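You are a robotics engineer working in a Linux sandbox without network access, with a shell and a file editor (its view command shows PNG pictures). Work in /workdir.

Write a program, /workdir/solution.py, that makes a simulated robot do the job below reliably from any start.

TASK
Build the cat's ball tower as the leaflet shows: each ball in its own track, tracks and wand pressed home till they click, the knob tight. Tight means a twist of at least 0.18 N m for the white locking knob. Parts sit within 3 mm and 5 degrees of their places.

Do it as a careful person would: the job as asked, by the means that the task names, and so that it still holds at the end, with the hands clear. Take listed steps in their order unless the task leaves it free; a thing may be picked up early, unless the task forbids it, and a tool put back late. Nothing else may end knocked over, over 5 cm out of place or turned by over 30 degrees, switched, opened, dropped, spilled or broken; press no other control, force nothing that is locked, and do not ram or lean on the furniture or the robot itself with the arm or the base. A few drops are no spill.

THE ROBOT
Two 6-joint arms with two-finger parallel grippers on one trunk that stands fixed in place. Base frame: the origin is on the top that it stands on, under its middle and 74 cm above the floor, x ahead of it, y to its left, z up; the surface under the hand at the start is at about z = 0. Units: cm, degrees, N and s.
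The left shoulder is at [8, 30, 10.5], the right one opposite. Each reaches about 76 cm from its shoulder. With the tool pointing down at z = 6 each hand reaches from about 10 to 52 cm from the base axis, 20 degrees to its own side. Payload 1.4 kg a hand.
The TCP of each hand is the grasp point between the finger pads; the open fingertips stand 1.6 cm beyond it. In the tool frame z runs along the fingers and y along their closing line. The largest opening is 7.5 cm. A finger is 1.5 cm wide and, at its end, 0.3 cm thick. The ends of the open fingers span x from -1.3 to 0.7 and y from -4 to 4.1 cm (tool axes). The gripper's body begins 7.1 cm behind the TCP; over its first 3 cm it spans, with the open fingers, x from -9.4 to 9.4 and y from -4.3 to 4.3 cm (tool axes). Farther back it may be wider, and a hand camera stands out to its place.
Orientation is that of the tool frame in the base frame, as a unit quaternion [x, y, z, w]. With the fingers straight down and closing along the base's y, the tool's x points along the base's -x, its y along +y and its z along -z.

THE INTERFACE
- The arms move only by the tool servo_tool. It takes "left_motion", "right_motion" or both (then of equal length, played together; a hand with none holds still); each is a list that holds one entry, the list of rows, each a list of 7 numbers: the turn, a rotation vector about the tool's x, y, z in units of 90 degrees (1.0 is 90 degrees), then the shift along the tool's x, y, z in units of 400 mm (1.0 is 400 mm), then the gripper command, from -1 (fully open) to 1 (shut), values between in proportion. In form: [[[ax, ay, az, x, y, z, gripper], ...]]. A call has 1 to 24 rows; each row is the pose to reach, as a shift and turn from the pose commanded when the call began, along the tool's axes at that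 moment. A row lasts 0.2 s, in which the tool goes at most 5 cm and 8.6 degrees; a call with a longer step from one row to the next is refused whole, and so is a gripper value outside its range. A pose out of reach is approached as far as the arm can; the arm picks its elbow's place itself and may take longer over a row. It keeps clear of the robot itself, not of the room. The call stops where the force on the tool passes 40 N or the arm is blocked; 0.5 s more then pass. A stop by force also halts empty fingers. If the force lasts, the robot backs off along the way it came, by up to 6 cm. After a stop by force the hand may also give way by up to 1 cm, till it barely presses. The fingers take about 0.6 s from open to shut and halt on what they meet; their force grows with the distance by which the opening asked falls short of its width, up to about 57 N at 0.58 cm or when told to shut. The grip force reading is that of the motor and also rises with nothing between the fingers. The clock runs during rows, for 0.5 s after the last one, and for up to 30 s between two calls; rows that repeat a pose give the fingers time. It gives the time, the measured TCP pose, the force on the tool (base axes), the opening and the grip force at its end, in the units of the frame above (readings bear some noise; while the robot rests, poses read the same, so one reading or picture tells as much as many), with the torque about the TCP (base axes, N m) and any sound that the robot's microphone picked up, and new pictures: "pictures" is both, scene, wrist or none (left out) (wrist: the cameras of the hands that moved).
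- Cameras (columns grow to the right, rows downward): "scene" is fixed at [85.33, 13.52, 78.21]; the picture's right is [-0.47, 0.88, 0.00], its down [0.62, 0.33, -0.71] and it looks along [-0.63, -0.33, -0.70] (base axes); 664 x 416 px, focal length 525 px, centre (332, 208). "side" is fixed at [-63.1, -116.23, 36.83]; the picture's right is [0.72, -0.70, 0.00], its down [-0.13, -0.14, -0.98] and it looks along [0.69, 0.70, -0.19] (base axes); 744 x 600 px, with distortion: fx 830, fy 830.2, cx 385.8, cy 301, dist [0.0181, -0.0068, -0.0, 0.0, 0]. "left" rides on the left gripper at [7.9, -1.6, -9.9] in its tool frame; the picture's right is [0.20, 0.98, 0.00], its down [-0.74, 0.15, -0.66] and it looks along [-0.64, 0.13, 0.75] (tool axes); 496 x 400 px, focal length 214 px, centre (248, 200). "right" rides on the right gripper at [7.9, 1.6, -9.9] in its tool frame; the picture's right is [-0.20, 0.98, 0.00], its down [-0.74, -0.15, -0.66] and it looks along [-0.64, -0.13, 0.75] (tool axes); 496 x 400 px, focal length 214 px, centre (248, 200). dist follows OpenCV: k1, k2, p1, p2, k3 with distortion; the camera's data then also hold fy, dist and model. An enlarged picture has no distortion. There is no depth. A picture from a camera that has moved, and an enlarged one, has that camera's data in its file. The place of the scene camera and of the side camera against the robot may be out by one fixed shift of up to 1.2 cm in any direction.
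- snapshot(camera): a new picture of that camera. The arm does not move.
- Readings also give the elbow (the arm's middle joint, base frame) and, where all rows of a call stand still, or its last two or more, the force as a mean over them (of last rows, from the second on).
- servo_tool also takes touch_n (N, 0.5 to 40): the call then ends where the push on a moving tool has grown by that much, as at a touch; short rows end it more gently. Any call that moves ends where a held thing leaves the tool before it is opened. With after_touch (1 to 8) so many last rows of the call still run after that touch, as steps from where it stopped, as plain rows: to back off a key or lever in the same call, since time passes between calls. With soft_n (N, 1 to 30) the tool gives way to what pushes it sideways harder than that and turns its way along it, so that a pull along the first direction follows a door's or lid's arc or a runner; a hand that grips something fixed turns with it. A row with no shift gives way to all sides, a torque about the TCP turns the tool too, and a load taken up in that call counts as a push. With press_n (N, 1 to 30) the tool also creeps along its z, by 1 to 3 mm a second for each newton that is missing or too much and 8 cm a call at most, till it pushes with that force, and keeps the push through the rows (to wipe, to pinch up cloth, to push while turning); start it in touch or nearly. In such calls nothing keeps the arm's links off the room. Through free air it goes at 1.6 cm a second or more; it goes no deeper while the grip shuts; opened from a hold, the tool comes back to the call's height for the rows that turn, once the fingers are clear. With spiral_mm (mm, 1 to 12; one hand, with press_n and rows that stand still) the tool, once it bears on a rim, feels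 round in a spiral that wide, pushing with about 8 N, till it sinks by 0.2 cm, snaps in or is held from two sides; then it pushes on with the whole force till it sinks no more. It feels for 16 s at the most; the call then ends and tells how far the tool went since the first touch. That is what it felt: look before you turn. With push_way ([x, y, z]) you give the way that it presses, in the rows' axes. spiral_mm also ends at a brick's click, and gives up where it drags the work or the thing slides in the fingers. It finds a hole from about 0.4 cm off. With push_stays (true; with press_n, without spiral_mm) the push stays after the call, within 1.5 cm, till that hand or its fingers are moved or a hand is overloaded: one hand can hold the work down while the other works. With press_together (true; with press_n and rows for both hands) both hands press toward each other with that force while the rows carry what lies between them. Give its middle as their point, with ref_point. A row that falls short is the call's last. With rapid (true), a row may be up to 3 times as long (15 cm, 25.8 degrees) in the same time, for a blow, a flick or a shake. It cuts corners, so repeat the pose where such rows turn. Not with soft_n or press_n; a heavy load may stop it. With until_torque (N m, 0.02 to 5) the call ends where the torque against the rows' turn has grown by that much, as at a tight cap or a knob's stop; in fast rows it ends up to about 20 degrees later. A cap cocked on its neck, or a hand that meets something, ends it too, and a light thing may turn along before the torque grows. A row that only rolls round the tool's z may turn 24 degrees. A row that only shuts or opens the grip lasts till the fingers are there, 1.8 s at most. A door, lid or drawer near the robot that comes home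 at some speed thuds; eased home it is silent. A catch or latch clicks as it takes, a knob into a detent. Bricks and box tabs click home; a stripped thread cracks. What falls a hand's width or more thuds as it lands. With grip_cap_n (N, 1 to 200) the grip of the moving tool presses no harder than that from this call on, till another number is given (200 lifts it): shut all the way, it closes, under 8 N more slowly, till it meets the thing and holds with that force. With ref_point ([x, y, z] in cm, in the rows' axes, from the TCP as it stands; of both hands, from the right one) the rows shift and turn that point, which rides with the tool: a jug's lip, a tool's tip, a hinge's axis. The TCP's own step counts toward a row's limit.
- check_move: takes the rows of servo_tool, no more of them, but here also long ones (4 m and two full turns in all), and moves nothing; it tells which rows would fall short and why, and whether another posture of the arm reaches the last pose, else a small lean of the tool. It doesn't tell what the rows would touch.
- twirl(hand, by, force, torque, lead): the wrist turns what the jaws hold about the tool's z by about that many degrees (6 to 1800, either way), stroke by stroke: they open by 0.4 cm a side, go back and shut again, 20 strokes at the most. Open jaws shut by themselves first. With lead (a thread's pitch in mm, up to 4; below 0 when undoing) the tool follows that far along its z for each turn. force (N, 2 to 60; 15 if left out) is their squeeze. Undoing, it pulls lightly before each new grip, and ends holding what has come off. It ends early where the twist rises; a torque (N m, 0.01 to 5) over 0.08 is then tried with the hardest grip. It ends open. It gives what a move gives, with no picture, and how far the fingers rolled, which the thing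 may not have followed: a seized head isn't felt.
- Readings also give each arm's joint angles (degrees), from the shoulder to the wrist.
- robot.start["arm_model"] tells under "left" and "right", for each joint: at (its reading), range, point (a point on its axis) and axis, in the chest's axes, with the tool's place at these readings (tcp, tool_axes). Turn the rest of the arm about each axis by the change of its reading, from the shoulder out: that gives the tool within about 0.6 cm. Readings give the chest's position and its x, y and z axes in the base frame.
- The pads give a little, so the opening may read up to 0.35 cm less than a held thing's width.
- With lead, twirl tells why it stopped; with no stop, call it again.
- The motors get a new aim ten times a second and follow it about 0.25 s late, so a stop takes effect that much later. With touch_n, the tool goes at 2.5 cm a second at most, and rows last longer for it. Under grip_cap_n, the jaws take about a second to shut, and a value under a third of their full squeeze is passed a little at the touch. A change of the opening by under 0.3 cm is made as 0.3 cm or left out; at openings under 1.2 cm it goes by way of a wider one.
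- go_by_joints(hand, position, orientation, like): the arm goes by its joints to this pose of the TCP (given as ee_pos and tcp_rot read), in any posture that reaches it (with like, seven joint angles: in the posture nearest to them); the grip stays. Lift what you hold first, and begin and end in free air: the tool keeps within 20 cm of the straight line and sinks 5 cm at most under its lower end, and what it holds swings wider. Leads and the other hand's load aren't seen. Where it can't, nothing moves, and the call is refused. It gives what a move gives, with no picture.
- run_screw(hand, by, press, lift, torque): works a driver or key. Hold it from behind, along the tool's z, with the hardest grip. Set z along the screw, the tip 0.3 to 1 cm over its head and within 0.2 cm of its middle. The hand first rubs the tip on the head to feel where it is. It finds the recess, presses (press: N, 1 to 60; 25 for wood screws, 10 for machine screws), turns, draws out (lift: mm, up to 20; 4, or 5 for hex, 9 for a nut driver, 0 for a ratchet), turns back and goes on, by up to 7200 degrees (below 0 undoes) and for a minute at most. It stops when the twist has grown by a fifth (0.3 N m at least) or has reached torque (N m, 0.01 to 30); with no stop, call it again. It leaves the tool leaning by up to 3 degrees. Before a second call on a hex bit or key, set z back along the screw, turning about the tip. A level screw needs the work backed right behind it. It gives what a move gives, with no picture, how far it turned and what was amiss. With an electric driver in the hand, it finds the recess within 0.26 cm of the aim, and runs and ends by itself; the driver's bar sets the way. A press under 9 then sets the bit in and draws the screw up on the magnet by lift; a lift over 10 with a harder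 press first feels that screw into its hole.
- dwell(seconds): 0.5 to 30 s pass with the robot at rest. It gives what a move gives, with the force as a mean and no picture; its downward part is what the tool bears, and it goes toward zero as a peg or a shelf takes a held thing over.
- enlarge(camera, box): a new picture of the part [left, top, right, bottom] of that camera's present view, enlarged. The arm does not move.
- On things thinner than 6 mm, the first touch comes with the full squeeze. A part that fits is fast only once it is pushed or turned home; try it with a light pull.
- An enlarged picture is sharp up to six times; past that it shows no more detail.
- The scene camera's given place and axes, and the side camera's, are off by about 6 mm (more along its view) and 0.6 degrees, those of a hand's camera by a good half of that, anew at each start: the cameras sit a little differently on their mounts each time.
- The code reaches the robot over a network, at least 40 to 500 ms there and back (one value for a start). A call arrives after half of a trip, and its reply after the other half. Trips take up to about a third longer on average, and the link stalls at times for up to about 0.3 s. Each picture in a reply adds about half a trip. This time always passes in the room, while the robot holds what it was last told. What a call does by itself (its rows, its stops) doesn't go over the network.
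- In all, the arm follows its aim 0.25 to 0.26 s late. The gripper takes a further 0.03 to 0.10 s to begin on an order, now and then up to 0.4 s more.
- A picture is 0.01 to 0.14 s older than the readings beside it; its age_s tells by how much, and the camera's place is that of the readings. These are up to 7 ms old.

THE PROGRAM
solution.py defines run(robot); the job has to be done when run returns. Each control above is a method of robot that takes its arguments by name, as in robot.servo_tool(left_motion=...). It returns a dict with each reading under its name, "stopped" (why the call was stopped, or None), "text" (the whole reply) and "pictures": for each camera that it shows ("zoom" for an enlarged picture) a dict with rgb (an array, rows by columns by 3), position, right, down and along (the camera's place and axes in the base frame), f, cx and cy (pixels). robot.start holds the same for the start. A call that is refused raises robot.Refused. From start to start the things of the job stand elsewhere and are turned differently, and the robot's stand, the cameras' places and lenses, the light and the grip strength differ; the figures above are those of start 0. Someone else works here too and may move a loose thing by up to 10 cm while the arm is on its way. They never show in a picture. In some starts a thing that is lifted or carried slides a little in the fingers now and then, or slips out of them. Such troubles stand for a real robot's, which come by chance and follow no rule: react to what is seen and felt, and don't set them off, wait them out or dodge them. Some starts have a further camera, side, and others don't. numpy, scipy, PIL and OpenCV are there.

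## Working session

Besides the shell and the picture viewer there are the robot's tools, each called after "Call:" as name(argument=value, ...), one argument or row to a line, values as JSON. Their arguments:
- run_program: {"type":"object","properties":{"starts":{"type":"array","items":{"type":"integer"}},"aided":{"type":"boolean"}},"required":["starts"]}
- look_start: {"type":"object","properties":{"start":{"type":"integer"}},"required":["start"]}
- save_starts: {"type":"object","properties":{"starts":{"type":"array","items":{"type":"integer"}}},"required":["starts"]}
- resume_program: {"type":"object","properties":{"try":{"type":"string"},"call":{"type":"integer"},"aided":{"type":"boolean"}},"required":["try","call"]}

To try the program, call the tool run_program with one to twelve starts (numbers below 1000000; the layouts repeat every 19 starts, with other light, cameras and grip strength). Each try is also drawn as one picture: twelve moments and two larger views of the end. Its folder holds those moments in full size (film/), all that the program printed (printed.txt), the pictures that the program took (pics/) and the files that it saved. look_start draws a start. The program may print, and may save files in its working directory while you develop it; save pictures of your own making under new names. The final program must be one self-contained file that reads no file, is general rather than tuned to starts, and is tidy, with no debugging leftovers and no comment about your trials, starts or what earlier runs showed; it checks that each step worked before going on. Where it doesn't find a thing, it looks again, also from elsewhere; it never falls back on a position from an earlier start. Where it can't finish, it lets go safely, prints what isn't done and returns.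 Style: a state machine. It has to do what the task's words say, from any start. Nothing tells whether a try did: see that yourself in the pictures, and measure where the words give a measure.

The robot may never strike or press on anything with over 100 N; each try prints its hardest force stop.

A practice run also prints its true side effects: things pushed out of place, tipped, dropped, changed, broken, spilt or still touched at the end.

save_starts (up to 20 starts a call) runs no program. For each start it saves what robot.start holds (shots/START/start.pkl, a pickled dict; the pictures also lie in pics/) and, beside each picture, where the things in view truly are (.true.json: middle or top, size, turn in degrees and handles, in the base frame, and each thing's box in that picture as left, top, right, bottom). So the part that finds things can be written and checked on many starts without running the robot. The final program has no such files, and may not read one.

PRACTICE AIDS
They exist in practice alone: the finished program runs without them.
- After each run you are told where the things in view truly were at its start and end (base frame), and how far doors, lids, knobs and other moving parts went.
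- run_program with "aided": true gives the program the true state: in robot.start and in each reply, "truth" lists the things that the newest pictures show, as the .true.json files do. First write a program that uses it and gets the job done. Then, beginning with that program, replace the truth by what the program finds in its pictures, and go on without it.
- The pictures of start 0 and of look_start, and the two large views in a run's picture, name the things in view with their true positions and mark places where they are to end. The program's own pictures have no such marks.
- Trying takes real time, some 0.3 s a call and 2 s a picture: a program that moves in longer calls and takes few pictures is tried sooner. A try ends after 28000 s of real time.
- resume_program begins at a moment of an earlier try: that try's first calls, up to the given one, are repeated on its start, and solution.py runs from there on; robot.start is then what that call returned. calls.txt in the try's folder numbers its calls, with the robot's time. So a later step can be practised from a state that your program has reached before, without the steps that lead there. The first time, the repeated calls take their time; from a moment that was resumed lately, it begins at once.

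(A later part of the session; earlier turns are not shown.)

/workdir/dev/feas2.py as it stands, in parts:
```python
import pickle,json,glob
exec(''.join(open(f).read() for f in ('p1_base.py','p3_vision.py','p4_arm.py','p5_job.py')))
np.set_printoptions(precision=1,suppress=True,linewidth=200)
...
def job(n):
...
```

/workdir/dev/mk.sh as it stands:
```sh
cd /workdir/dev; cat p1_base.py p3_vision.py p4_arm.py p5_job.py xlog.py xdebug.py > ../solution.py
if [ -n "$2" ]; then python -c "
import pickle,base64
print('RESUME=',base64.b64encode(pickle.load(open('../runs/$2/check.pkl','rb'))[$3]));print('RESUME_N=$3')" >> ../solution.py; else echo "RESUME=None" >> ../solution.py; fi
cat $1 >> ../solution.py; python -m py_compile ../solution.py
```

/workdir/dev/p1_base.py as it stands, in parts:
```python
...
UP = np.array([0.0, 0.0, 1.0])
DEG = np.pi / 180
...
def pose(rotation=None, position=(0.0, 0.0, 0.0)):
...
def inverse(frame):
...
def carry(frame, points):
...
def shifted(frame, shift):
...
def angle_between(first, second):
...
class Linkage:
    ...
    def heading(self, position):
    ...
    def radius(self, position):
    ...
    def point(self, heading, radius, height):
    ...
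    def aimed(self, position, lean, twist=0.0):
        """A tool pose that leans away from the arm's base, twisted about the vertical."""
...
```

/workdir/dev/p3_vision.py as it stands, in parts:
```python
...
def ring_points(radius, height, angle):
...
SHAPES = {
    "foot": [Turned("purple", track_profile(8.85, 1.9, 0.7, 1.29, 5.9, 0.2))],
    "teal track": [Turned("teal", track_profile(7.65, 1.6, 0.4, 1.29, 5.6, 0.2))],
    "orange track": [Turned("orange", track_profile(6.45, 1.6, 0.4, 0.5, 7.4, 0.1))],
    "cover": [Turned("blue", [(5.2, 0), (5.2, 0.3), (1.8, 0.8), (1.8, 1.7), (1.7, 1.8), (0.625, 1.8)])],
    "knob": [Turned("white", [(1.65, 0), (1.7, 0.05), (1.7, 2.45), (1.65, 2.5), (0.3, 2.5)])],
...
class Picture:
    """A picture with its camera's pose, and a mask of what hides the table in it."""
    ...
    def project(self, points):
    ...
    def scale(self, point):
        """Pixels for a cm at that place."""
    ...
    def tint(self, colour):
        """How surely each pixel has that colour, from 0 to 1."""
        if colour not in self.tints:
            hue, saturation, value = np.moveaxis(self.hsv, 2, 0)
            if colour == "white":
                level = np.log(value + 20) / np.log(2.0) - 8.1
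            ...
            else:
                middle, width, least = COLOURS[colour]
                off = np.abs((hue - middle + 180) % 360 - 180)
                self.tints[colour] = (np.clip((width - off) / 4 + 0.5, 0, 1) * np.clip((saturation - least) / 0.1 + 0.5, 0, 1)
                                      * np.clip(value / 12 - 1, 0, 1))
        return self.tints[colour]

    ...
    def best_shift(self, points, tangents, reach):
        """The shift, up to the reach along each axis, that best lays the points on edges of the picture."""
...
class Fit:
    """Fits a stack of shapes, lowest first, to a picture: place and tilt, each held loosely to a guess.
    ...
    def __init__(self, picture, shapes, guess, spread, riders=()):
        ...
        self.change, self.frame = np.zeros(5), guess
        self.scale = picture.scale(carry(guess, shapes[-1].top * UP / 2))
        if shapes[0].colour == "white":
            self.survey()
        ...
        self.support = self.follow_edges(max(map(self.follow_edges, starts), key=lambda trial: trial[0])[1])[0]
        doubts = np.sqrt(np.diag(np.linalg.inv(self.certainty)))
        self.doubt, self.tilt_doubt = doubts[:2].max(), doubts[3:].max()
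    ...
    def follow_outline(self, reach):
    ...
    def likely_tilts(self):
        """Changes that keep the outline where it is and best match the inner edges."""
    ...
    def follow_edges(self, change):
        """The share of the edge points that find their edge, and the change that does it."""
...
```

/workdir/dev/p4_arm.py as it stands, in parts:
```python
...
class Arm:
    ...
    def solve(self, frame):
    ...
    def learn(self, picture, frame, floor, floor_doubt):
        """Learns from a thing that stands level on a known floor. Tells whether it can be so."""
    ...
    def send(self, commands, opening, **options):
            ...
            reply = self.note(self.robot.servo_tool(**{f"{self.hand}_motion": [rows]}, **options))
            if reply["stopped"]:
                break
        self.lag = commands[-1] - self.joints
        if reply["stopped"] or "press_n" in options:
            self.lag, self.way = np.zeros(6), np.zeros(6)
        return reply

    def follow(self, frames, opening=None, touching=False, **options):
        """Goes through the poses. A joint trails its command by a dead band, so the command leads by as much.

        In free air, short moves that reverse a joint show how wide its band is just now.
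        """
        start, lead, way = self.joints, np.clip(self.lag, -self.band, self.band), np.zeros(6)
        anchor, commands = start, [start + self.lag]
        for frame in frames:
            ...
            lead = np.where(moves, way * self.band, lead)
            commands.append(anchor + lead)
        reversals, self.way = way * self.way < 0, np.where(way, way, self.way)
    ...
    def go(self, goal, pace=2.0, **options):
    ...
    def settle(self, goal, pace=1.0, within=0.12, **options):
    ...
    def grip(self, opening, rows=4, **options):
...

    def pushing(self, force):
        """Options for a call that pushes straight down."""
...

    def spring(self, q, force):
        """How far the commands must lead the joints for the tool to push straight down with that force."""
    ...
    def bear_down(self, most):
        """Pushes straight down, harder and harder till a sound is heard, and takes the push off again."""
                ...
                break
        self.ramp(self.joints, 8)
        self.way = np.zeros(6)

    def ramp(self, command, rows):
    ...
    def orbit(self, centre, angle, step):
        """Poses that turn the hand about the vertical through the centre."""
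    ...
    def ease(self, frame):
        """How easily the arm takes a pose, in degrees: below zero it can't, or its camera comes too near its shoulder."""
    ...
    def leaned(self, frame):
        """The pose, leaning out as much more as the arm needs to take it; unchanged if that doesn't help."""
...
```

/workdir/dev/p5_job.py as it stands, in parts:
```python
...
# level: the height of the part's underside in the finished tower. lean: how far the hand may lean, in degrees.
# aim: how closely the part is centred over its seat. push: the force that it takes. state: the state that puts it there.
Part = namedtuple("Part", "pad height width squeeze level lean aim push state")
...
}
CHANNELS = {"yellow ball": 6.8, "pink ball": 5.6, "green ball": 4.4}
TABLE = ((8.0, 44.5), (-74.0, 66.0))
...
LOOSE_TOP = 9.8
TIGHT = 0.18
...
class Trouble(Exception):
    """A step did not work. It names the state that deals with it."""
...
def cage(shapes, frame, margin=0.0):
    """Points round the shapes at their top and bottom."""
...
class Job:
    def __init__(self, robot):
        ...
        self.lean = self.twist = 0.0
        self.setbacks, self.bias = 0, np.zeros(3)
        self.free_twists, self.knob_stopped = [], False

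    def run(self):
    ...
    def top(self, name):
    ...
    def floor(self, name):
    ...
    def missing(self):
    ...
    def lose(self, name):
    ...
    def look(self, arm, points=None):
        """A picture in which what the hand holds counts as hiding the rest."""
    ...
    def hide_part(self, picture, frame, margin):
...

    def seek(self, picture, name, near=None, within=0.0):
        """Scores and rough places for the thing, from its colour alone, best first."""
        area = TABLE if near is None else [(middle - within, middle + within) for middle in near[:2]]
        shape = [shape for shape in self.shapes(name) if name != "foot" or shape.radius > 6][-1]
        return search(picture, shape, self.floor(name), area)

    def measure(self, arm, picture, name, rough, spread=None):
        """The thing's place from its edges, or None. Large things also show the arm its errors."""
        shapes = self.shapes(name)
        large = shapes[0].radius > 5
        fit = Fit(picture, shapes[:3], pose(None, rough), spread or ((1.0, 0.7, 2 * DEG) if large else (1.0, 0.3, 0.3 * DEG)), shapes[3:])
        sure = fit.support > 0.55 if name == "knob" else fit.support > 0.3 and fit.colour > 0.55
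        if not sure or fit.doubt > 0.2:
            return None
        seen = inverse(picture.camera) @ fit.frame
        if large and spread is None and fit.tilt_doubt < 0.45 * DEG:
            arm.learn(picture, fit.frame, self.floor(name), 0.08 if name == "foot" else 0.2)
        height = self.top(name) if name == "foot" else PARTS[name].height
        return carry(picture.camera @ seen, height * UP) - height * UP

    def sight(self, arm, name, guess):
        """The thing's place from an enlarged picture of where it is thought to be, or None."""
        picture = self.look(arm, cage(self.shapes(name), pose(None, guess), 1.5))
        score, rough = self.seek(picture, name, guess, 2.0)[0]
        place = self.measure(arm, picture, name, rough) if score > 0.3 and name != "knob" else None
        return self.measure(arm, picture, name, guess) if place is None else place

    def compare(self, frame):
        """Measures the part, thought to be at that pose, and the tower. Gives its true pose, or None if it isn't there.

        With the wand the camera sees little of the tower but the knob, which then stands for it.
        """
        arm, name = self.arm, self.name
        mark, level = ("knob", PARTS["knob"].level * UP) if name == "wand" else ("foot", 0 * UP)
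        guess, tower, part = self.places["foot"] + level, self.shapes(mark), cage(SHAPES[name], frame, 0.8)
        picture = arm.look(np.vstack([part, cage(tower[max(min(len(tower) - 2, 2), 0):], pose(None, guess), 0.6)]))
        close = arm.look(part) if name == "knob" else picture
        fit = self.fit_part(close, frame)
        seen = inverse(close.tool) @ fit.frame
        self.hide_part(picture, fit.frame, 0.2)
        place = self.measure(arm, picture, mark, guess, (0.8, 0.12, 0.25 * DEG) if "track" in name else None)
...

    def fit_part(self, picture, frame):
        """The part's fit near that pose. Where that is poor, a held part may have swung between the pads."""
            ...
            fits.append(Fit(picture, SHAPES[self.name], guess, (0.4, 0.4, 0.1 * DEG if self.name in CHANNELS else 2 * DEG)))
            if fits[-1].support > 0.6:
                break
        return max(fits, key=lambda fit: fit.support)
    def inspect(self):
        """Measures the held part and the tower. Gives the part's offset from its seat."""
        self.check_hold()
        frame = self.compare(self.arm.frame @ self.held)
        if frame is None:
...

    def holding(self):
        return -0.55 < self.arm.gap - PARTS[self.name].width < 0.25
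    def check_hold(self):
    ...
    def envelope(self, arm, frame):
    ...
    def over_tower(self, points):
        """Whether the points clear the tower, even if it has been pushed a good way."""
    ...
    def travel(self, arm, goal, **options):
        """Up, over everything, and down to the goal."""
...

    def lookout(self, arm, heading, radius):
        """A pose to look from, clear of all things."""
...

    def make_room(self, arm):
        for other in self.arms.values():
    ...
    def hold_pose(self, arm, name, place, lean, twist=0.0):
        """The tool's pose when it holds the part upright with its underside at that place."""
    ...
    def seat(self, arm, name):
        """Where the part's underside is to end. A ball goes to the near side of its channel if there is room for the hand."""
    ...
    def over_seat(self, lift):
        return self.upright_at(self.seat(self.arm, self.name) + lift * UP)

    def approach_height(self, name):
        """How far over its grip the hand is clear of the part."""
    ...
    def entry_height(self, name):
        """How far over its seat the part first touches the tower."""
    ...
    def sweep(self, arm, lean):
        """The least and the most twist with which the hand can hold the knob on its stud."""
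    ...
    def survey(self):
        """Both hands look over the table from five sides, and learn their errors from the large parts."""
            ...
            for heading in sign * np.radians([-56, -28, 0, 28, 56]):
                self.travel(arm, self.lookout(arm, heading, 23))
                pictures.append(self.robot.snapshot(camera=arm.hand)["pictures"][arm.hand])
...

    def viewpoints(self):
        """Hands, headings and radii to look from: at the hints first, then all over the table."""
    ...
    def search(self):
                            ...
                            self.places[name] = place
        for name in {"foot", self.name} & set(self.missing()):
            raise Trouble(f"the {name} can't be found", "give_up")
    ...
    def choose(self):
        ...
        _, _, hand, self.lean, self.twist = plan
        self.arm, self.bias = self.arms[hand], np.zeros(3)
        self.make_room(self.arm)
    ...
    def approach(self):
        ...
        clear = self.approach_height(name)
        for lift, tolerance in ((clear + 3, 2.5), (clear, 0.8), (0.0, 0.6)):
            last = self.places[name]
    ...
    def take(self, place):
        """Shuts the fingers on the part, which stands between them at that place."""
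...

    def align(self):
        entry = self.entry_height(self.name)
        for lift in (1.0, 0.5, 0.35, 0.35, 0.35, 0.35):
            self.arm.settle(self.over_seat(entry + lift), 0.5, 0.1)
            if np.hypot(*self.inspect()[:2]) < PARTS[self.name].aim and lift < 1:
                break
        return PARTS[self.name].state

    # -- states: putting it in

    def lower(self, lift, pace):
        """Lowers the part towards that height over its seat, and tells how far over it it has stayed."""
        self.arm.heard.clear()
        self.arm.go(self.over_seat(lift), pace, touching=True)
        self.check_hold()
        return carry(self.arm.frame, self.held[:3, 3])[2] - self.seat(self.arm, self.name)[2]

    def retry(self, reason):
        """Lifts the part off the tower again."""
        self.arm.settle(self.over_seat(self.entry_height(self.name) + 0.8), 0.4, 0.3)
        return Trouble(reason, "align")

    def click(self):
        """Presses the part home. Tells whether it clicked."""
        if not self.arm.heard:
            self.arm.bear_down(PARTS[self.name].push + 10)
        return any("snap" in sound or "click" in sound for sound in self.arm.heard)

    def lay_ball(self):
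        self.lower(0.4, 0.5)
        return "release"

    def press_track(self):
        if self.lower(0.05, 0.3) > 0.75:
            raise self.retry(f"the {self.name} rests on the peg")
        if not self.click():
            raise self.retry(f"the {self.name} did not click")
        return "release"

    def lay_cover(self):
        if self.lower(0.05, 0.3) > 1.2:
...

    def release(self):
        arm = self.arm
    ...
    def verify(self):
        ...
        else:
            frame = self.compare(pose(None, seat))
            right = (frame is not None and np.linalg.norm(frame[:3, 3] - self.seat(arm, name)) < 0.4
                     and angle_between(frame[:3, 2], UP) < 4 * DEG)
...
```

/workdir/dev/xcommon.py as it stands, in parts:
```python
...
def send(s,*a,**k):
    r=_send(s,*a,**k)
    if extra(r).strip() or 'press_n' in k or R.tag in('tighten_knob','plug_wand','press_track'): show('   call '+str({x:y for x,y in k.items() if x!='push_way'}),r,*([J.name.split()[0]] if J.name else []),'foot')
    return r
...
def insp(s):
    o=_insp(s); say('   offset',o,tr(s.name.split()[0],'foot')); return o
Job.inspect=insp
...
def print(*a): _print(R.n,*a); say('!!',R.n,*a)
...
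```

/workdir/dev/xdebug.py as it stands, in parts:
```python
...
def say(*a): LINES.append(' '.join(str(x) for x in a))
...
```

```bash
cd /workdir/dev; mkdir -p old; cp p3_vision.py p4_arm.py p5_job.py old/; python - <<'E'
def rep(s,a,b):
    assert s.count(a)==1,(a,s.count(a)); return s.replace(a,b)
def between(s,a,b,new):
    i=s.index(a); j=s.index(b,i); return s[:i]+new+s[j:]
s=open('p3_vision.py').read()
s=rep(s,'''                off = np.abs((hue - middle + 180) % 360 - 180)
''','''                off = np.abs((hue - middle + 180) % 360 - 180)
                least = least * np.interp(value, (225, 250), (1, 0.55)).astype(np.float32)
''')
s=between(s,"        self.scale = picture.scale(carry(guess","        doubts = np.sqrt",'''        self.scale = picture.scale(carry(guess, (shapes[0].bottom + shapes[-1].top) / 2 * UP))
        starts = []
        if shapes[0].radius < 5:
            self.survey()
            shift = picture.best_shift(carry(guess, self.points), self.tangents @ guess[:3, :3].T, 2 * self.spread[:3])
            starts.append(np.r_[shift, 0.0, 0.0])
        if shapes[0].colour == "white":
            self.follow_edges(starts.pop())
        else:
            reach = max(2 * spread[0] * self.scale, 5.0)
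            while reach > 2.5:
                self.survey()
                self.follow_outline(reach)
                reach *= 0.55
        self.survey()
        starts += self.likely_tilts() if spread[2] > 0.6 * DEG else [self.change]
        self.support = self.follow_edges(max(map(self.follow_edges, starts), key=lambda trial: trial[0])[1])[0]
''')
open('p3_vision.py','w').write(s)

s=open('p4_arm.py').read()
s=rep(s,'''        if reply["stopped"] or "press_n" in options:
''','''        if reply["stopped"]:
''')
s=rep(s,"def follow(self, frames, opening=None, touching=False, **options):","def follow(self, frames, opening=None, touching=False, force=0.0, **options):")
s=rep(s,'''        In free air, short moves that reverse a joint show how wide its band is just now.
''','''        In free air, short moves that reverse a joint show how wide its band is just now.
        A tool that is touching something may also bear down on it with a force.
''')
s=rep(s,"np.clip(self.lag, -self.band, self.band), np.zeros(6)\n        anchor","np.clip(self.lag - self.spring(self.joints, force), -self.band, self.band), np.zeros(6)\n        anchor")
s=rep(s,"commands.append(anchor + lead)","commands.append(anchor + lead + self.spring(anchor, force))")
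s=between(s,"    def pushing(self","    def spring(","")
s=rep(s,'''        self.ramp(self.joints, 8)
        self.way = np.zeros(6)
''','''        self.relax()

    def relax(self):
        self.ramp(self.joints, 6)
        self.way = np.zeros(6)
''')
open('p4_arm.py','w').write(s)

s=open('p5_job.py').read()
s=between(s,"# aim: how closely","CHANNELS =",'''# drop: how far it sinks once it has found its seat. push: the force that it takes. state: the state that fastens it.
Part = namedtuple("Part", "pad height width squeeze level lean drop push state")
PARTS = {
    "yellow ball": Part((-0.15, 0, 0.8), 1.75, 3.5, 30, 0.7, 36, 0.0, 0, "lay_ball"),
    "teal track": Part((-0.2, 0, 0.4), 3.2, 4.2, 60, 4.9, 30, 0.3, 26, "press_home"),
    "pink ball": Part((-0.15, 0, 0.8), 1.75, 3.5, 30, 5.3, 36, 0.0, 0, "lay_ball"),
    "orange track": Part((-0.2, 0, 0.4), 3.2, 4.2, 60, 9.5, 30, 0.3, 26, "press_home"),
    "green ball": Part((-0.15, 0, 0.8), 1.75, 3.5, 30, 9.9, 36, 0.0, 0, "lay_ball"),
    "cover": Part((-0.1, 0, 1.0), 1.45, 3.6, 40, 14.1, 36, 0.4, 0, "lay_cover"),
    "knob": Part((-0.15, 0, 0.6), 1.9, 3.4, 60, 15.9, 40, 0.16, 12, "start_knob"),
    "wand": Part((-0.25, 0, 0.4), 7.8, 2.4, 60, 17.4, 55, 0.28, 20, "press_home"),
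}
''')
s=rep(s,"        self.setbacks, self.bias = 0, np.zeros(3)\n        self.free_twists, self.knob_stopped = [], False\n","        self.aim, self.torques, self.setbacks = np.zeros(3), [], 0\n")
s=between(s,"    def seek(self","    def fit_part(",'''    def seek(self, picture, name, near=None, within=0.0):
        """Scores and rough places for the thing, from its colour alone, best first."""
        area = TABLE if near is None else [(middle - within, middle + within) for middle in near[:2]]
        shapes = self.shapes(name)
        marks = [shape for shape in shapes if shape.radius > 5][-2:] or shapes[-1:]
        return sorted((found for mark in marks for found in search(picture, mark, self.floor(name), area)), key=lambda found: -found[0])

    def measure(self, arm, picture, name, rough, spread=None, tiers=(0, 3)):
        """The thing's place from the edges of some of its tiers, or None. Large things also show the arm its errors."""
        shapes, riders = self.shapes(name)[slice(*tiers)], self.shapes(name)[tiers[1]:]
        large = shapes[0].radius > 5
        fit = Fit(picture, shapes, pose(None, rough), spread or ((1.0, 0.7, 2 * DEG) if large else (1.0, 0.3, 0.3 * DEG)), riders)
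        if shapes[0].colour == "white":
            sure = fit.support > 0.55
        else:
            sure = fit.support > 0.3 and fit.colour > np.interp(fit.support, (0.5, 0.8), (0.55, 0.3))
        if not sure or fit.doubt > 0.25:
            return None
        seen = inverse(picture.camera) @ fit.frame
        if large and spread is None and fit.tilt_doubt < 0.45 * DEG:
            arm.learn(picture, fit.frame, self.floor(name), 0.08 if name == "foot" else 0.2)
        height = self.top(name) if name == "foot" else PARTS[name].height
        return carry(picture.camera @ seen, height * UP) - height * UP

    def measure_tower(self, arm, picture, rough, spread=None):
        """The foot's place, or None. Once the knob is on, the cover and the knob stand for the tower."""
        if "knob" not in self.built:
            return self.measure(arm, picture, "foot", rough, spread)
        place = self.measure(arm, picture, "foot", rough, None, (3, 4))
        return self.measure(arm, picture, "foot", rough if place is None else place, None, (4, 5))

    def sight(self, arm, name, guess):
        """The thing's place from an enlarged picture of where it is thought to be, or None."""
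        picture = self.look(arm, cage(self.shapes(name), pose(None, guess), 1.5))
        score, rough = self.seek(picture, name, guess, 2.0)[0]
        for start in [rough, guess] if score > 0.3 and name != "knob" else [guess]:
            place = self.measure_tower(arm, picture, start) if name == "foot" else self.measure(arm, picture, name, start)
            if place is not None:
                return place
        return None

    def compare(self, frame):
        """Measures the part, thought to be at that pose, and the tower. Gives the part's true pose and the fit's support."""
        arm, name, foot = self.arm, self.name, self.places["foot"]
        tower, part = self.shapes("foot"), cage(SHAPES[name], frame, 0.8)
        marks = tower[3:] if name == "wand" else tower[max(len(tower) - 2, 0):]
        picture = arm.look(np.vstack([part, cage(marks, pose(None, foot), 0.6)]))
        close = arm.look(part) if name == "knob" else picture
        fit = self.fit_part(close, frame)
        seen = inverse(close.tool) @ fit.frame
        self.hide_part(picture, fit.frame, 0.2)
        place = self.measure_tower(arm, picture, foot, (0.8, 0.12, 0.25 * DEG) if "track" in name else None)
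        if place is None:
            raise self.lose("foot")
        self.places["foot"] = place
        return picture.tool @ seen, fit.support

''')
s=rep(s,"            if fits[-1].support > 0.6:\n","            if fits[-1].support > (0.48 if SHAPES[self.name][0].radius > 5 else 0.6):\n")
s=between(s,"        frame = self.compare(self.arm.frame @ self.held)","    def holding(",'''        frame, support = self.compare(self.arm.frame @ self.held)
        if support > (0.45 if self.name in CHANNELS else 0.25):
            self.held = inverse(self.arm.frame) @ frame
        elif self.name not in CHANNELS:
            raise Trouble(f"the {self.name} is not seen in the fingers", "let_go")
        return carry(self.arm.frame, self.held[:3, 3]) - self.seat(self.arm, self.name)

''')
s=between(s,"    def lookout(self","    def make_room(",'''    def lookout(self, arm, position, twist=0.0):
        """A pose to look from, over that position and clear of all things."""
        frame = arm.link.aimed(np.r_[position[:2], 16.5], 4 * DEG, twist)
        while not (self.envelope(arm, frame)[:, 2].min() > LOOSE_TOP + 0.8 and self.over_tower(self.envelope(arm, frame))):
            frame = shifted(frame, UP)
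        return arm.leaned(frame)

    def vantage(self, place):
        """The hand and the lookout that have the best view of a place; a free hand sees more."""
        options = []
        for arm in self.arms.values():
            for twist in np.radians([0, 45, -45, 90, -90]):
                for back in (2, 7, 13, 20, 28):
                    position = place - ring_points(back, 0.0, arm.link.heading(place) + twist)
                    if 13 < arm.link.radius(position) < 44 and position[0] < TABLE[0][1] - 4:
                        facing = arm.link.heading(place) + twist - arm.link.heading(position)
                        frame = self.lookout(arm, position, facing)
                        ray = carry(inverse(frame @ arm.mount), place)
                        cost = angle_between(ray, (0, -0.35, 1)) / DEG + np.linalg.norm(ray) + abs(facing) / DEG / 12
                        if arm.ease(frame) > 0:
                            options.append((cost + 15 * (self.held is not None and arm is self.arm), len(options), arm, frame))
        return min(options)[2:] if options else None

    def park(self, arm):
        goal = self.lookout(arm, arm.link.point((70 if arm.hand == "left" else -70) * DEG, 25, 0))
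        if np.linalg.norm(arm.frame[:3, 3] - goal[:3, 3]) > 4:
            self.travel(arm, goal)

''')
s=rep(s,"self.seat(self.arm, self.name) + lift * UP)\n\n    def approach_height","self.seat(self.arm, self.name) + self.aim + lift * UP)\n\n    def approach_height")
s=rep(s,"self.lookout(arm, heading, 23)","self.lookout(arm, arm.link.point(heading, 21, 0))")
s=between(s,"    def viewpoints(self","        for name in {\"foot\", self.name} & set",'''    def places_to_search(self):
        """Where things were last seen, then where the scene camera suspects them, then all over the table."""
        for name in self.missing():
            yield from (hint for hint in self.hints.get(name, []) if name in self.missing())
        if self.missing():
            picture = Picture(self.robot.snapshot(camera="scene")["pictures"]["scene"])
            for name in self.missing():
                yield from (hint for score, hint in self.seek(picture, name) if score > 0.3 and name in self.missing())
        for x, order in ((17, 1), (35, -1)):
            yield from (np.array([x, y, 0.0]) for y in np.arange(-66, 67, 14.5)[::order] if self.missing())

    def search(self):
        for arm, frame in filter(None, map(self.vantage, self.places_to_search())):
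            self.make_room(arm)
            self.travel(arm, frame)
            picture = self.look(arm)
            for name in self.missing():
                for score, rough in self.seek(picture, name):
                    if name not in self.places and score > 0.33 and np.linalg.norm(rough - picture.camera[:3, 3]) < 45:
                        place = self.sight(arm, name, rough)
                        if place is not None:
                            self.places[name] = place
''')
s=rep(s,"self.arm, self.bias = self.arms[hand], np.zeros(3)","self.arm, self.aim = self.arms[hand], np.zeros(3)")
s=rep(s,"((clear + 3, 2.5), (clear, 0.8), (0.0, 0.6))","((clear + 3, 3.5), (clear, 0.8), (0.0, 0.6))")
s=between(s,"    def align(self):","    def release(self)",'''    def align(self):
        entry, self.aim = self.entry_height(self.name), np.zeros(3)
        for lift in (1.0, 0.45, 0.35, 0.35):
            self.arm.settle(self.over_seat(entry + lift), 0.5, 0.12)
            if np.hypot(*self.inspect()[:2]) < (0.3 if self.name in CHANNELS else 0.18) and lift < 1:
                break
        return "lay_ball" if self.name in CHANNELS else "insert"

    # -- states: putting it in

    def lower(self, lift, pace):
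        self.arm.go(self.over_seat(lift), pace, touching=True)
        self.check_hold()

    def retry(self, reason):
        """Lifts the part off the tower again."""
        self.arm.settle(self.over_seat(self.entry_height(self.name) + 0.8), 0.4, 0.3)
        return Trouble(reason, "align")

    def lay_ball(self):
        self.lower(0.4, 0.5)
        return "release"

    def insert(self):
        """Sets the part down lightly till it drops into its seat. Each miss rules out the spot where it was tried."""
        part, entry = PARTS[self.name], self.entry_height(self.name)
        spots = np.mgrid[-0.4:0.41:0.04, -0.4:0.41:0.04, 0:1].reshape(3, -1).T
        chance = np.exp(-0.5 * (spots ** 2).sum(1) / 0.15 ** 2)
        self.arm.heard.clear()
        for _ in range(20):
            self.lower(entry - part.drop - 0.35, 0.15)
            offset = self.inspect()
            if offset[2] < entry - part.drop and np.hypot(*offset[:2]) < 0.5:
                self.aim = np.clip(offset, -0.2, 0.2) * [1, 1, 0]
                return part.state
            if offset[2] < entry + 0.12:
                chance *= 1 - 0.8 * np.exp(-0.5 * ((spots - offset)[:, :2] ** 2).sum(1) / 0.09 ** 2)
            self.aim = spots[chance.argmax()]
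            self.arm.settle(self.over_seat(entry + 0.3), 0.3, 0.1)
        raise self.retry(f"the {self.name} does not find its seat")

    def press_home(self):
        self.lower(-0.1, 0.15)
        if not self.arm.heard:
            self.arm.bear_down(PARTS[self.name].push + 10)
        if not any("snap" in sound or "click" in sound for sound in self.arm.heard):
            raise self.retry(f"the {self.name} did not click")
        return "release"

    def lay_cover(self):
        self.lower(-0.15, 0.25)
        if self.inspect()[2] > 0.3:
            raise self.retry("the cover does not lie on the track")
        self.arm.relax()
        return "release"

    def start_knob(self):
        self.torques = []
        self.stroke()
        offset = self.inspect()
        if offset[2] > 0.84 or np.hypot(*offset[:2]) > 0.3:
            raise self.retry("the knob has not taken the thread")
        return "regrip_knob"

    def stroke(self):
        """Turns the knob clockwise as far as the hand can, or till it is tight. Gives the twist that it has stood.

        The twist is the torque over that of free turning. The more there is, the harder the hand holds the tower down.
        """
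        arm, twists = self.arm, [0.0, 0.0]
        frames = arm.orbit(carry(arm.frame, self.held[:3, 3]), self.sweep(arm, self.lean)[0] - self.twist, 3.5 * DEG)
        while frames and min(twists[-2:]) < 1.7 * TIGHT:
            count = 1 if twists[-1] > TIGHT / 2 else 3
            arm.follow(frames[:count], touching=True, force=4 + 25 * np.clip(twists[-1] - 0.05, 0, 0.4))
            del frames[:count]
            self.torques.append(arm.moment[2])
            twists.append(arm.moment[2] - np.median(self.torques))
        arm.relax()
        return min(twists[-2:])

    def regrip_knob(self):
        arm = self.arm
        height = carry(arm.frame, self.held[:3, 3])[2]
        arm.grip(PARTS["knob"].width + 1.5)
        self.held = None
        self.lean = next((lean for lean in np.radians(range(16, 41, 2)) if np.ptp(self.sweep(arm, lean)) > 95 * DEG), self.lean)
        self.twist = self.sweep(arm, self.lean)[1]
        place = np.r_[self.places["foot"][:2], height]
        arm.go(self.hold_pose(arm, "knob", place, self.lean, self.twist), 3.0)
        frame, support = self.compare(pose(None, place))
        if support < 0.25 or np.linalg.norm(frame[:2, 3] - self.places["foot"][:2]) > 0.4:
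            raise Trouble("the knob is not on its stud", "let_go")
        self.take(frame[:3, 3])
        return "screw_knob"

    def screw_knob(self):
        twist = self.stroke()
        if twist >= 1.7 * TIGHT:
            print(f"The knob is tight, with over {twist:.2f} N m.")
            return "release"
        if len(self.torques) > 400:
            raise Trouble("the knob does not get tight", "give_up")
        return "regrip_knob"

''')
s=rep(s,'''            frame = self.compare(pose(None, seat))
            right = (frame is not None and np''','''            frame, support = self.compare(pose(None, seat))
            right = (support > 0.25 and np''')
open('p5_job.py','w').write(s)
s=open('xcommon.py').read()
s=s.replace("R.tag in('tighten_knob','plug_wand','press_track')","R.tag in('screw_knob','start_knob','press_home')").replace("say('   offset',o,","say('   offset',o,'aim',s.aim[:2],")
open('xcommon.py','w').write(s)
E
cat > t4.py <<'E'
from feas2 import *
import time
for n in range(19):
    J=job(n); P=dict(J.places); pic=Picture(J.robot.start['pictures']['scene']); out=[]
    for name,pl in P.items():
        f=J.seek(pic,name); d=[np.linalg.norm(p[:2]-pl[:2]) for s,p in f]; k=int(np.argmin(d))
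        out.append('%s %d/%.2f'%(name[:3],k,f[k][0]) if d[k]<4 else '%s  --  '%name[:3])
    print(n,' '.join(out))
J=job(4)
for built in ([],list(PARTS)[:7]):
  J.built=built
  for pl in (J.places['yellow ball'],J.places['foot'],J.places['cover'],np.array([17,-66,0.]),np.array([35,64.5,0.]),np.array([17,-22,0.])):
    t=time.time(); v=J.vantage(pl)
    if v: a,f=v; a.lens.camera=f@a.mount; print(pl,a.hand,f[:3,3],np.degrees(a.solve(f)),a.lens.project(pl),'%.1fs'%(time.time()-t))
    else: print(pl,None)
E
python t4.py
```

```text
0 foo 0/1.00 yel 1/0.42 pin 1/0.52 gre 1/0.15 cov 0/1.00 tea 0/1.00 ora 0/1.00 kno 0/0.95 wan 0/0.73
1 foo 0/0.43 yel 1/0.39 pin 0/0.68 gre 1/0.08 cov 0/1.00 tea 0/1.00 ora 0/0.95 kno 0/1.29 wan 0/0.72
2 foo 0/0.66 yel 0/0.74 pin 0/0.75 gre 0/0.80 cov 0/0.89 tea 0/1.00 ora 0/0.96 kno 0/0.87 wan 0/0.74
3 foo 0/0.99 yel 1/0.25 pin 1/0.28 gre 2/0.04 cov 0/1.00 tea 0/1.00 ora 0/0.99 kno 0/0.65 wan 0/0.84
4 foo 0/1.00 yel 0/0.77 pin 0/0.82 gre 0/0.86 cov 0/0.99 tea 0/0.31 ora 0/0.98 kno  --   wan 0/0.74
5 foo 0/1.00 yel 0/0.69 pin 0/0.69 gre 0/0.77 cov 0/0.84 tea 0/0.37 ora 0/0.89 kno 0/0.99 wan 0/0.65
6 foo 0/1.00 yel 0/0.93 pin 0/0.93 gre 0/0.98 cov 0/1.00 tea 0/0.91 ora 0/1.00 kno 0/0.97 wan 0/0.88
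7 foo 0/0.57 yel 1/0.32 pin 1/0.36 gre 1/0.12 cov 0/1.00 tea 0/1.00 ora 0/1.00 kno 0/0.53 wan 0/0.82
8 foo 0/1.00 yel 1/0.16 pin 1/0.19 gre 0/0.94 cov 0/1.00 tea 0/0.93 ora 0/1.00 kno 0/0.90 wan 0/0.86
9 foo 0/0.70 yel 0/0.70 pin 0/0.70 gre 0/0.75 cov 0/1.00 tea 0/1.00 ora 0/0.99 kno 0/0.77 wan 0/0.72
10 foo 0/0.99 yel 2/0.03 pin 1/0.07 gre 0/0.96 cov 0/1.00 tea 0/0.96 ora 0/1.00 kno  --   wan 0/0.91
11 foo 0/0.47 yel 0/0.74 pin 0/0.74 gre 0/0.81 cov 0/1.00 tea 0/1.00 ora 0/0.99 kno 0/0.91 wan 0/0.73
12 foo 0/0.86 yel 2/0.08 pin 2/0.08 gre 1/0.07 cov 0/1.00 tea  --   ora 0/1.00 kno 0/0.75 wan 2/0.04
13 foo 0/0.88 yel 1/0.68 pin 0/0.70 gre 0/0.74 cov 0/1.00 tea 0/0.92 ora 0/0.83 kno 0/0.93 wan 0/0.71
14 foo 0/0.98 yel 0/0.77 pin 0/0.85 gre 0/0.92 cov 0/1.00 tea 0/1.00 ora 0/1.00 kno 0/0.91 wan 0/0.87
15 foo 0/0.79 yel 0/0.74 pin 0/0.68 gre 0/0.91 cov 0/1.00 tea 0/1.00 ora 0/0.84 kno 0/1.13 wan 2/0.22
16 foo  --   yel 0/0.76 pin 0/0.67 gre 0/0.88 cov 0/1.00 tea 0/1.00 ora 0/0.99 kno 2/0.56 wan 0/0.89
17 foo 0/1.00 yel 0/0.87 pin 1/0.03 gre 1/0.00 cov 0/1.00 tea 0/1.00 ora 0/1.00 kno 0/0.78 wan 2/0.16
18 foo 0/1.00 yel 0/0.72 pin 0/0.75 gre 0/0.79 cov 0/0.66 tea 0/1.00 ora 0/0.92 kno  --   wan 0/0.68
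[ 20.  -32.7   0.4] right [ 20.4 -30.7  16.5] [-19.9 -38.  121.2  84.7  -0.5  81.3] [223.2 122.5] 0.2s
[30.5 -5.6  0. ] right [29.1 -7.  16.5] [44.9 19.  72.6 84.4 -0.   0. ] [248.9 110.4] 0.1s
[38.4 29.4  0.4] left [36.4 29.4 16.5] [-1.  13.8 79.4 82.8  0.  -0. ] [246.7 111.9] 0.1s
[ 17. -66.   0.] right [ 16.4 -64.1  16.5] [-73.   23.7  65.9  83.5  -0.    0. ] [247.4 103. ] 0.0s
[35.  64.5  0. ] left [30.5 59.1 16.5] [50.  26.9 61.  82.1  0.  -0. ] [242.  132.3] 0.0s
[ 17. -22.   0.] right [ 15.8 -20.4  16.5] [ 26.4 -39.4 121.6  85.7  -0.2  80.7] [222.8 121.5] 0.2s
[ 20.  -32.7   0.4] right [ 20.4 -30.7  16.5] [-19.9 -38.  121.2  84.7  -0.5  81.3] [223.2 122.5] 0.2s
[30.5 -5.6  0. ] right [ 25.5 -10.5  21.5] [44.9  1.9 80.9 84.1 -0.   0. ] [250.3 104.3] 0.2s
[38.4 29.4  0.4] left [36.4 29.4 16.5] [-1.  13.8 79.4 82.8  0.  -0. ] [246.7 111.9] 0.1s
[ 17. -66.   0.] right [ 16.4 -64.1  16.5] [-73.   23.7  65.9  83.5  -0.    0. ] [247.4 103. ] 0.1s
[35.  64.5  0. ] left [30.5 59.1 16.5] [50.  26.9 61.  82.1  0.  -0. ] [242.  132.3] 0.0s
[ 17. -22.   0.] right [ 15.8 -20.4  16.5] [ 26.4 -39.4 121.6  85.7  -0.2  80.7] [222.8 121.5] 0.2s
```

```bash
cd /workdir/dev; sh mk.sh xcommon.py; cat > summ.sh <<'E'
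for d in "$@"; do echo "== $d"; grep "STATE" ../runs/$d/say.txt | awk '{k=$3; if(k=="screw_knob"){n++} if(k=="approach"||k=="insert"||k=="search"||k=="release"||k=="let_go"||k=="start_knob") printf "%s %s %s%s; ", $1,substr(k,1,4),substr($4,1,3),(k=="approach"?" "substr($(NF-4),1,1) $(NF-3) "/" $(NF-2):"")} END{print "strokes",n}'; done
E
```

```text
(no output)
```

Call:
run_program(
  starts=[4,1,3],
  aided=true,
)

```text
start 4: the program ran to its end; ended at 1258 s after 650 calls; force stops 0; side effects: none; picture: runs/020_start4/film.png
truly, at the start (base frame, cm): purple track foot middle [30.5, -5.6, 3.0], turned 89.0 degrees; yellow track ball middle [20.0, -32.7, 2.2], turned -97.0 degrees; pink track ball middle [19.0, -40.6, 2.2], turned -97.0 degrees; green track ball middle [20.9, -24.7, 2.2], turned -97.0 degrees; blue track cover middle [38.4, 29.4, 1.3], turned -94.0 degrees; teal track middle [24.9, 20.9, 3.2], turned -94.0 degrees; orange track middle [33.9, -29.2, 4.1], turned -97.0 degrees; white locking knob middle [28.0, -41.6, 1.7], turned -97.0 degrees; red teaser wand middle [37.4, -43.2, 5.2], turned -97.0 degrees; white track tray middle [30.1, 24.0, 0.6], turned -94.0 degrees; grey ball tray middle [29.4, -33.7, 0.9], turned -97.0 degrees; purple t-shirt middle [59.2, 43.8, 4.4], its own corners (two of the hem, then the upper outer ends) [[49.8, 43.0, 0.3], [60.2, 45.6, 0.2], [51.1, 30.9, 1.2], [52.3, 49.7, 0.1]], the middle of its top edge [70.2, 40.6, 0.5], 12% lying open; teal lever tray middle [55.0, 45.4, -13.9], turned -90.0 degrees; ball tower leaflet middle [57.6, -6.3, 13.3], turned -90.0 degrees
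truly, at the end (base frame, cm): purple track foot middle [32.6, -5.7, 3.0], turned 75.0 degrees; yellow track ball middle [26.8, -9.2, 2.5], turned -4.0 degrees; pink track ball middle [28.3, -9.2, 7.1], turned 2.0 degrees; green track ball middle [29.7, -8.8, 11.7], turned -42.0 degrees; blue track cover middle [32.6, -5.7, 15.0], turned -165.0 degrees; teal track middle [32.6, -5.7, 7.7], turned -138.0 degrees; orange track middle [32.6, -5.7, 13.2], turned -67.0 degrees; white locking knob middle [32.6, -5.7, 17.2], turned -4.0 degrees; red teaser wand middle [32.6, -5.7, 22.0], turned -30.0 degrees; grey ball tray middle [29.4, -33.7, 0.9], turned -97.0 degrees; white track tray middle [30.1, 24.0, 0.6], turned -94.0 degrees
45 align: the foot is not where it was
62 align: the foot is not where it was
528 The knob is tight, with over 0.33 N m.
566 press_home: the wand did not click
592 press_home: the wand did not click
615 press_home: the wand did not click
650 The ball tower is built.

start 1: the program ran to its end; ended at 1081 s after 580 calls; force stops 0; side effects: none; picture: runs/020_start1/film.png
truly, at the start (base frame, cm): purple track foot middle [24.8, 13.3, 3.0], turned -28.0 degrees; yellow track ball middle [17.8, -15.7, 2.2], turned -88.0 degrees; pink track ball middle [18.0, -23.7, 2.2], turned -88.0 degrees; green track ball middle [17.5, -7.7, 2.2], turned -88.0 degrees; blue track cover middle [34.9, 55.2, 1.3], turned -79.0 degrees; teal track middle [24.1, 43.5, 3.2], turned -79.0 degrees; orange track middle [31.1, -10.3, 4.1], turned -88.0 degrees; white locking knob middle [27.0, -23.4, 1.7], turned -88.0 degrees; red teaser wand middle [36.5, -23.6, 5.2], turned -88.0 degrees; grey ball tray middle [27.3, -15.4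, 0.9], turned -88.0 degrees; ball tower leaflet middle [57.8, 15.5, 13.3], turned -89.0 degrees; white track tray middle [28.3, 47.9, 0.6], turned -79.0 degrees; purple t-shirt middle [59.2, 63.8, 4.4], its own corners (two of the hem, then the upper outer ends) [[49.8, 63.0, 0.3], [60.2, 65.6, 0.2], [51.1, 50.9, 1.2], [52.3, 69.7, 0.1]], the middle of its top edge [70.2, 60.6, 0.5], 12% lying open; model tower middle [83.0, 33.0, 0.6], turned -172.0 degrees
truly, at the end (base frame, cm): purple track foot middle [25.0, 12.4, 3.0], turned -35.0 degrees; yellow track ball middle [28.9, 6.8, 2.5], turned -63.0 degrees; pink track ball middle [21.9, 7.9, 7.1], turned 2.0 degrees; green track ball middle [27.3, 8.7, 11.7], turned -61.0 degrees; blue track cover middle [25.0, 12.4, 15.0], turned -169.0 degrees; teal track middle [25.0, 12.4, 7.7], turned -164.0 degrees; orange track middle [25.0, 12.4, 13.2], turned -79.0 degrees; white locking knob middle [25.0, 12.4, 17.2], turned -25.0 degrees; red teaser wand middle [25.0, 12.4, 22.0], turned -32.0 degrees; white track tray middle [28.3, 47.9, 0.6], turned -79.0 degrees; grey ball tray middle [27.3, -15.4, 0.9], turned -88.0 degrees
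217 approach: the knob is not where it was
527 The knob is tight, with over 0.38 N m.
580 The ball tower is built.

start 3: the program ran to its end; ended at 849 s after 541 calls; force stops 0; side effects: none; picture: runs/020_start3/film.png
truly, at the start (base frame, cm): purple track foot middle [23.7, -21.9, 3.0], turned -168.0 degrees; yellow track ball middle [18.4, -56.7, 2.2], turned -73.0 degrees; pink track ball middle [20.7, -64.4, 2.2], turned -73.0 degrees; green track ball middle [16.1, -49.1, 2.2], turned -73.0 degrees; blue track cover middle [37.1, 14.4, 1.3], turned -90.0 degrees; teal track middle [24.2, 5.0, 3.2], turned -90.0 degrees; orange track middle [29.9, -48.1, 4.1], turned -73.0 degrees; white locking knob middle [29.4, -61.8, 1.7], turned -73.0 degrees; red teaser wand middle [38.6, -59.6, 5.2], turned -73.0 degrees; ball tower leaflet middle [57.5, -25.3, 13.3], turned -90.0 degrees; purple t-shirt middle [59.2, 23.8, 4.4], its own corners (two of the hem, then the upper outer ends) [[49.8, 23.0, 0.3], [60.2, 25.6, 0.2], [51.1, 10.9, 1.2], [52.3, 29.7, 0.1]], the middle of its top edge [70.2, 20.6, 0.5], 12% lying open; white track tray middle [29.2, 8.4, 0.6], turned -90.0 degrees; grey ball tray middle [27.5, -54.0, 0.9], turned -73.0 degrees
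truly, at the end (base frame, cm): purple track foot middle [23.8, -21.7, 3.0], turned -172.0 degrees; yellow track ball middle [30.1, -19.7, 2.5], turned 11.0 degrees; pink track ball middle [29.2, -20.2, 7.1], turned 12.0 degrees; green track ball middle [27.9, -20.4, 11.7], turned 8.0 degrees; blue track cover middle [23.8, -21.7, 15.0], turned -126.0 degrees; teal track middle [23.8, -21.7, 7.7], turned -132.0 degrees; orange track middle [23.8, -21.7, 13.2], turned -17.0 degrees; white locking knob middle [23.8, -21.7, 17.2], turned 27.0 degrees; red teaser wand middle [23.8, -21.7, 22.0], turned -7.0 degrees; grey ball tray middle [27.5, -54.0, 0.9], turned -73.0 degrees
491 The knob is tight, with over 0.32 N m.
541 The ball tower is built.
```

```bash
cd /workdir/dev; sh summ.sh 020_start4 020_start1 020_start3
```

```text
== 020_start4
23 sear Non; 26 appr yel r0/-50; 45 sear yel; 62 sear yel; 81 rele yel; 86 appr tea l4/0; 110 inse tea; 123 rele tea; 128 appr pin r0/-25; 149 rele pin; 152 appr ora r2/0; 169 inse ora; 182 rele ora; 185 appr gre r2/-50; 204 rele gre; 209 appr cov l20/0; 230 inse cov; 239 rele cov; 244 appr kno r14/0; 272 inse kno; 275 star kno; 528 rele kno; 532 appr wan r30/0; 551 inse wan; 572 inse wan; 600 inse wan; 625 inse wan; 645 rele wan; strokes 14
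== 020_start1
22 sear Non; 26 appr yel l10/0; 49 rele yel; 52 appr tea l0/0; 72 inse tea; 83 rele tea; 88 appr pin r4/-50; 116 rele pin; 121 appr ora l12/0; 146 inse ora; 158 rele ora; 161 appr gre l2/0; 181 rele gre; 184 appr cov l14/0; 205 inse cov; 210 rele cov; 213 appr kno l30/0; 217 sear kno; 224 appr kno l30/0; 264 inse kno; 267 star kno; 527 rele kno; 533 appr wan r40/0; 561 inse wan; 574 rele wan; strokes 14
== 020_start3
22 sear Non; 32 appr yel r0/0; 50 rele yel; 53 appr tea r2/0; 75 inse tea; 87 rele tea; 90 appr pin r0/0; 114 rele pin; 117 appr ora r2/0; 136 inse ora; 149 rele ora; 152 appr gre r0/0; 173 rele gre; 176 appr cov r26/0; 197 inse cov; 212 rele cov; 215 appr kno r18/0; 242 inse kno; 245 star kno; 491 rele kno; 495 appr wan r44/0; 517 inse wan; 536 rele wan; strokes 14
```

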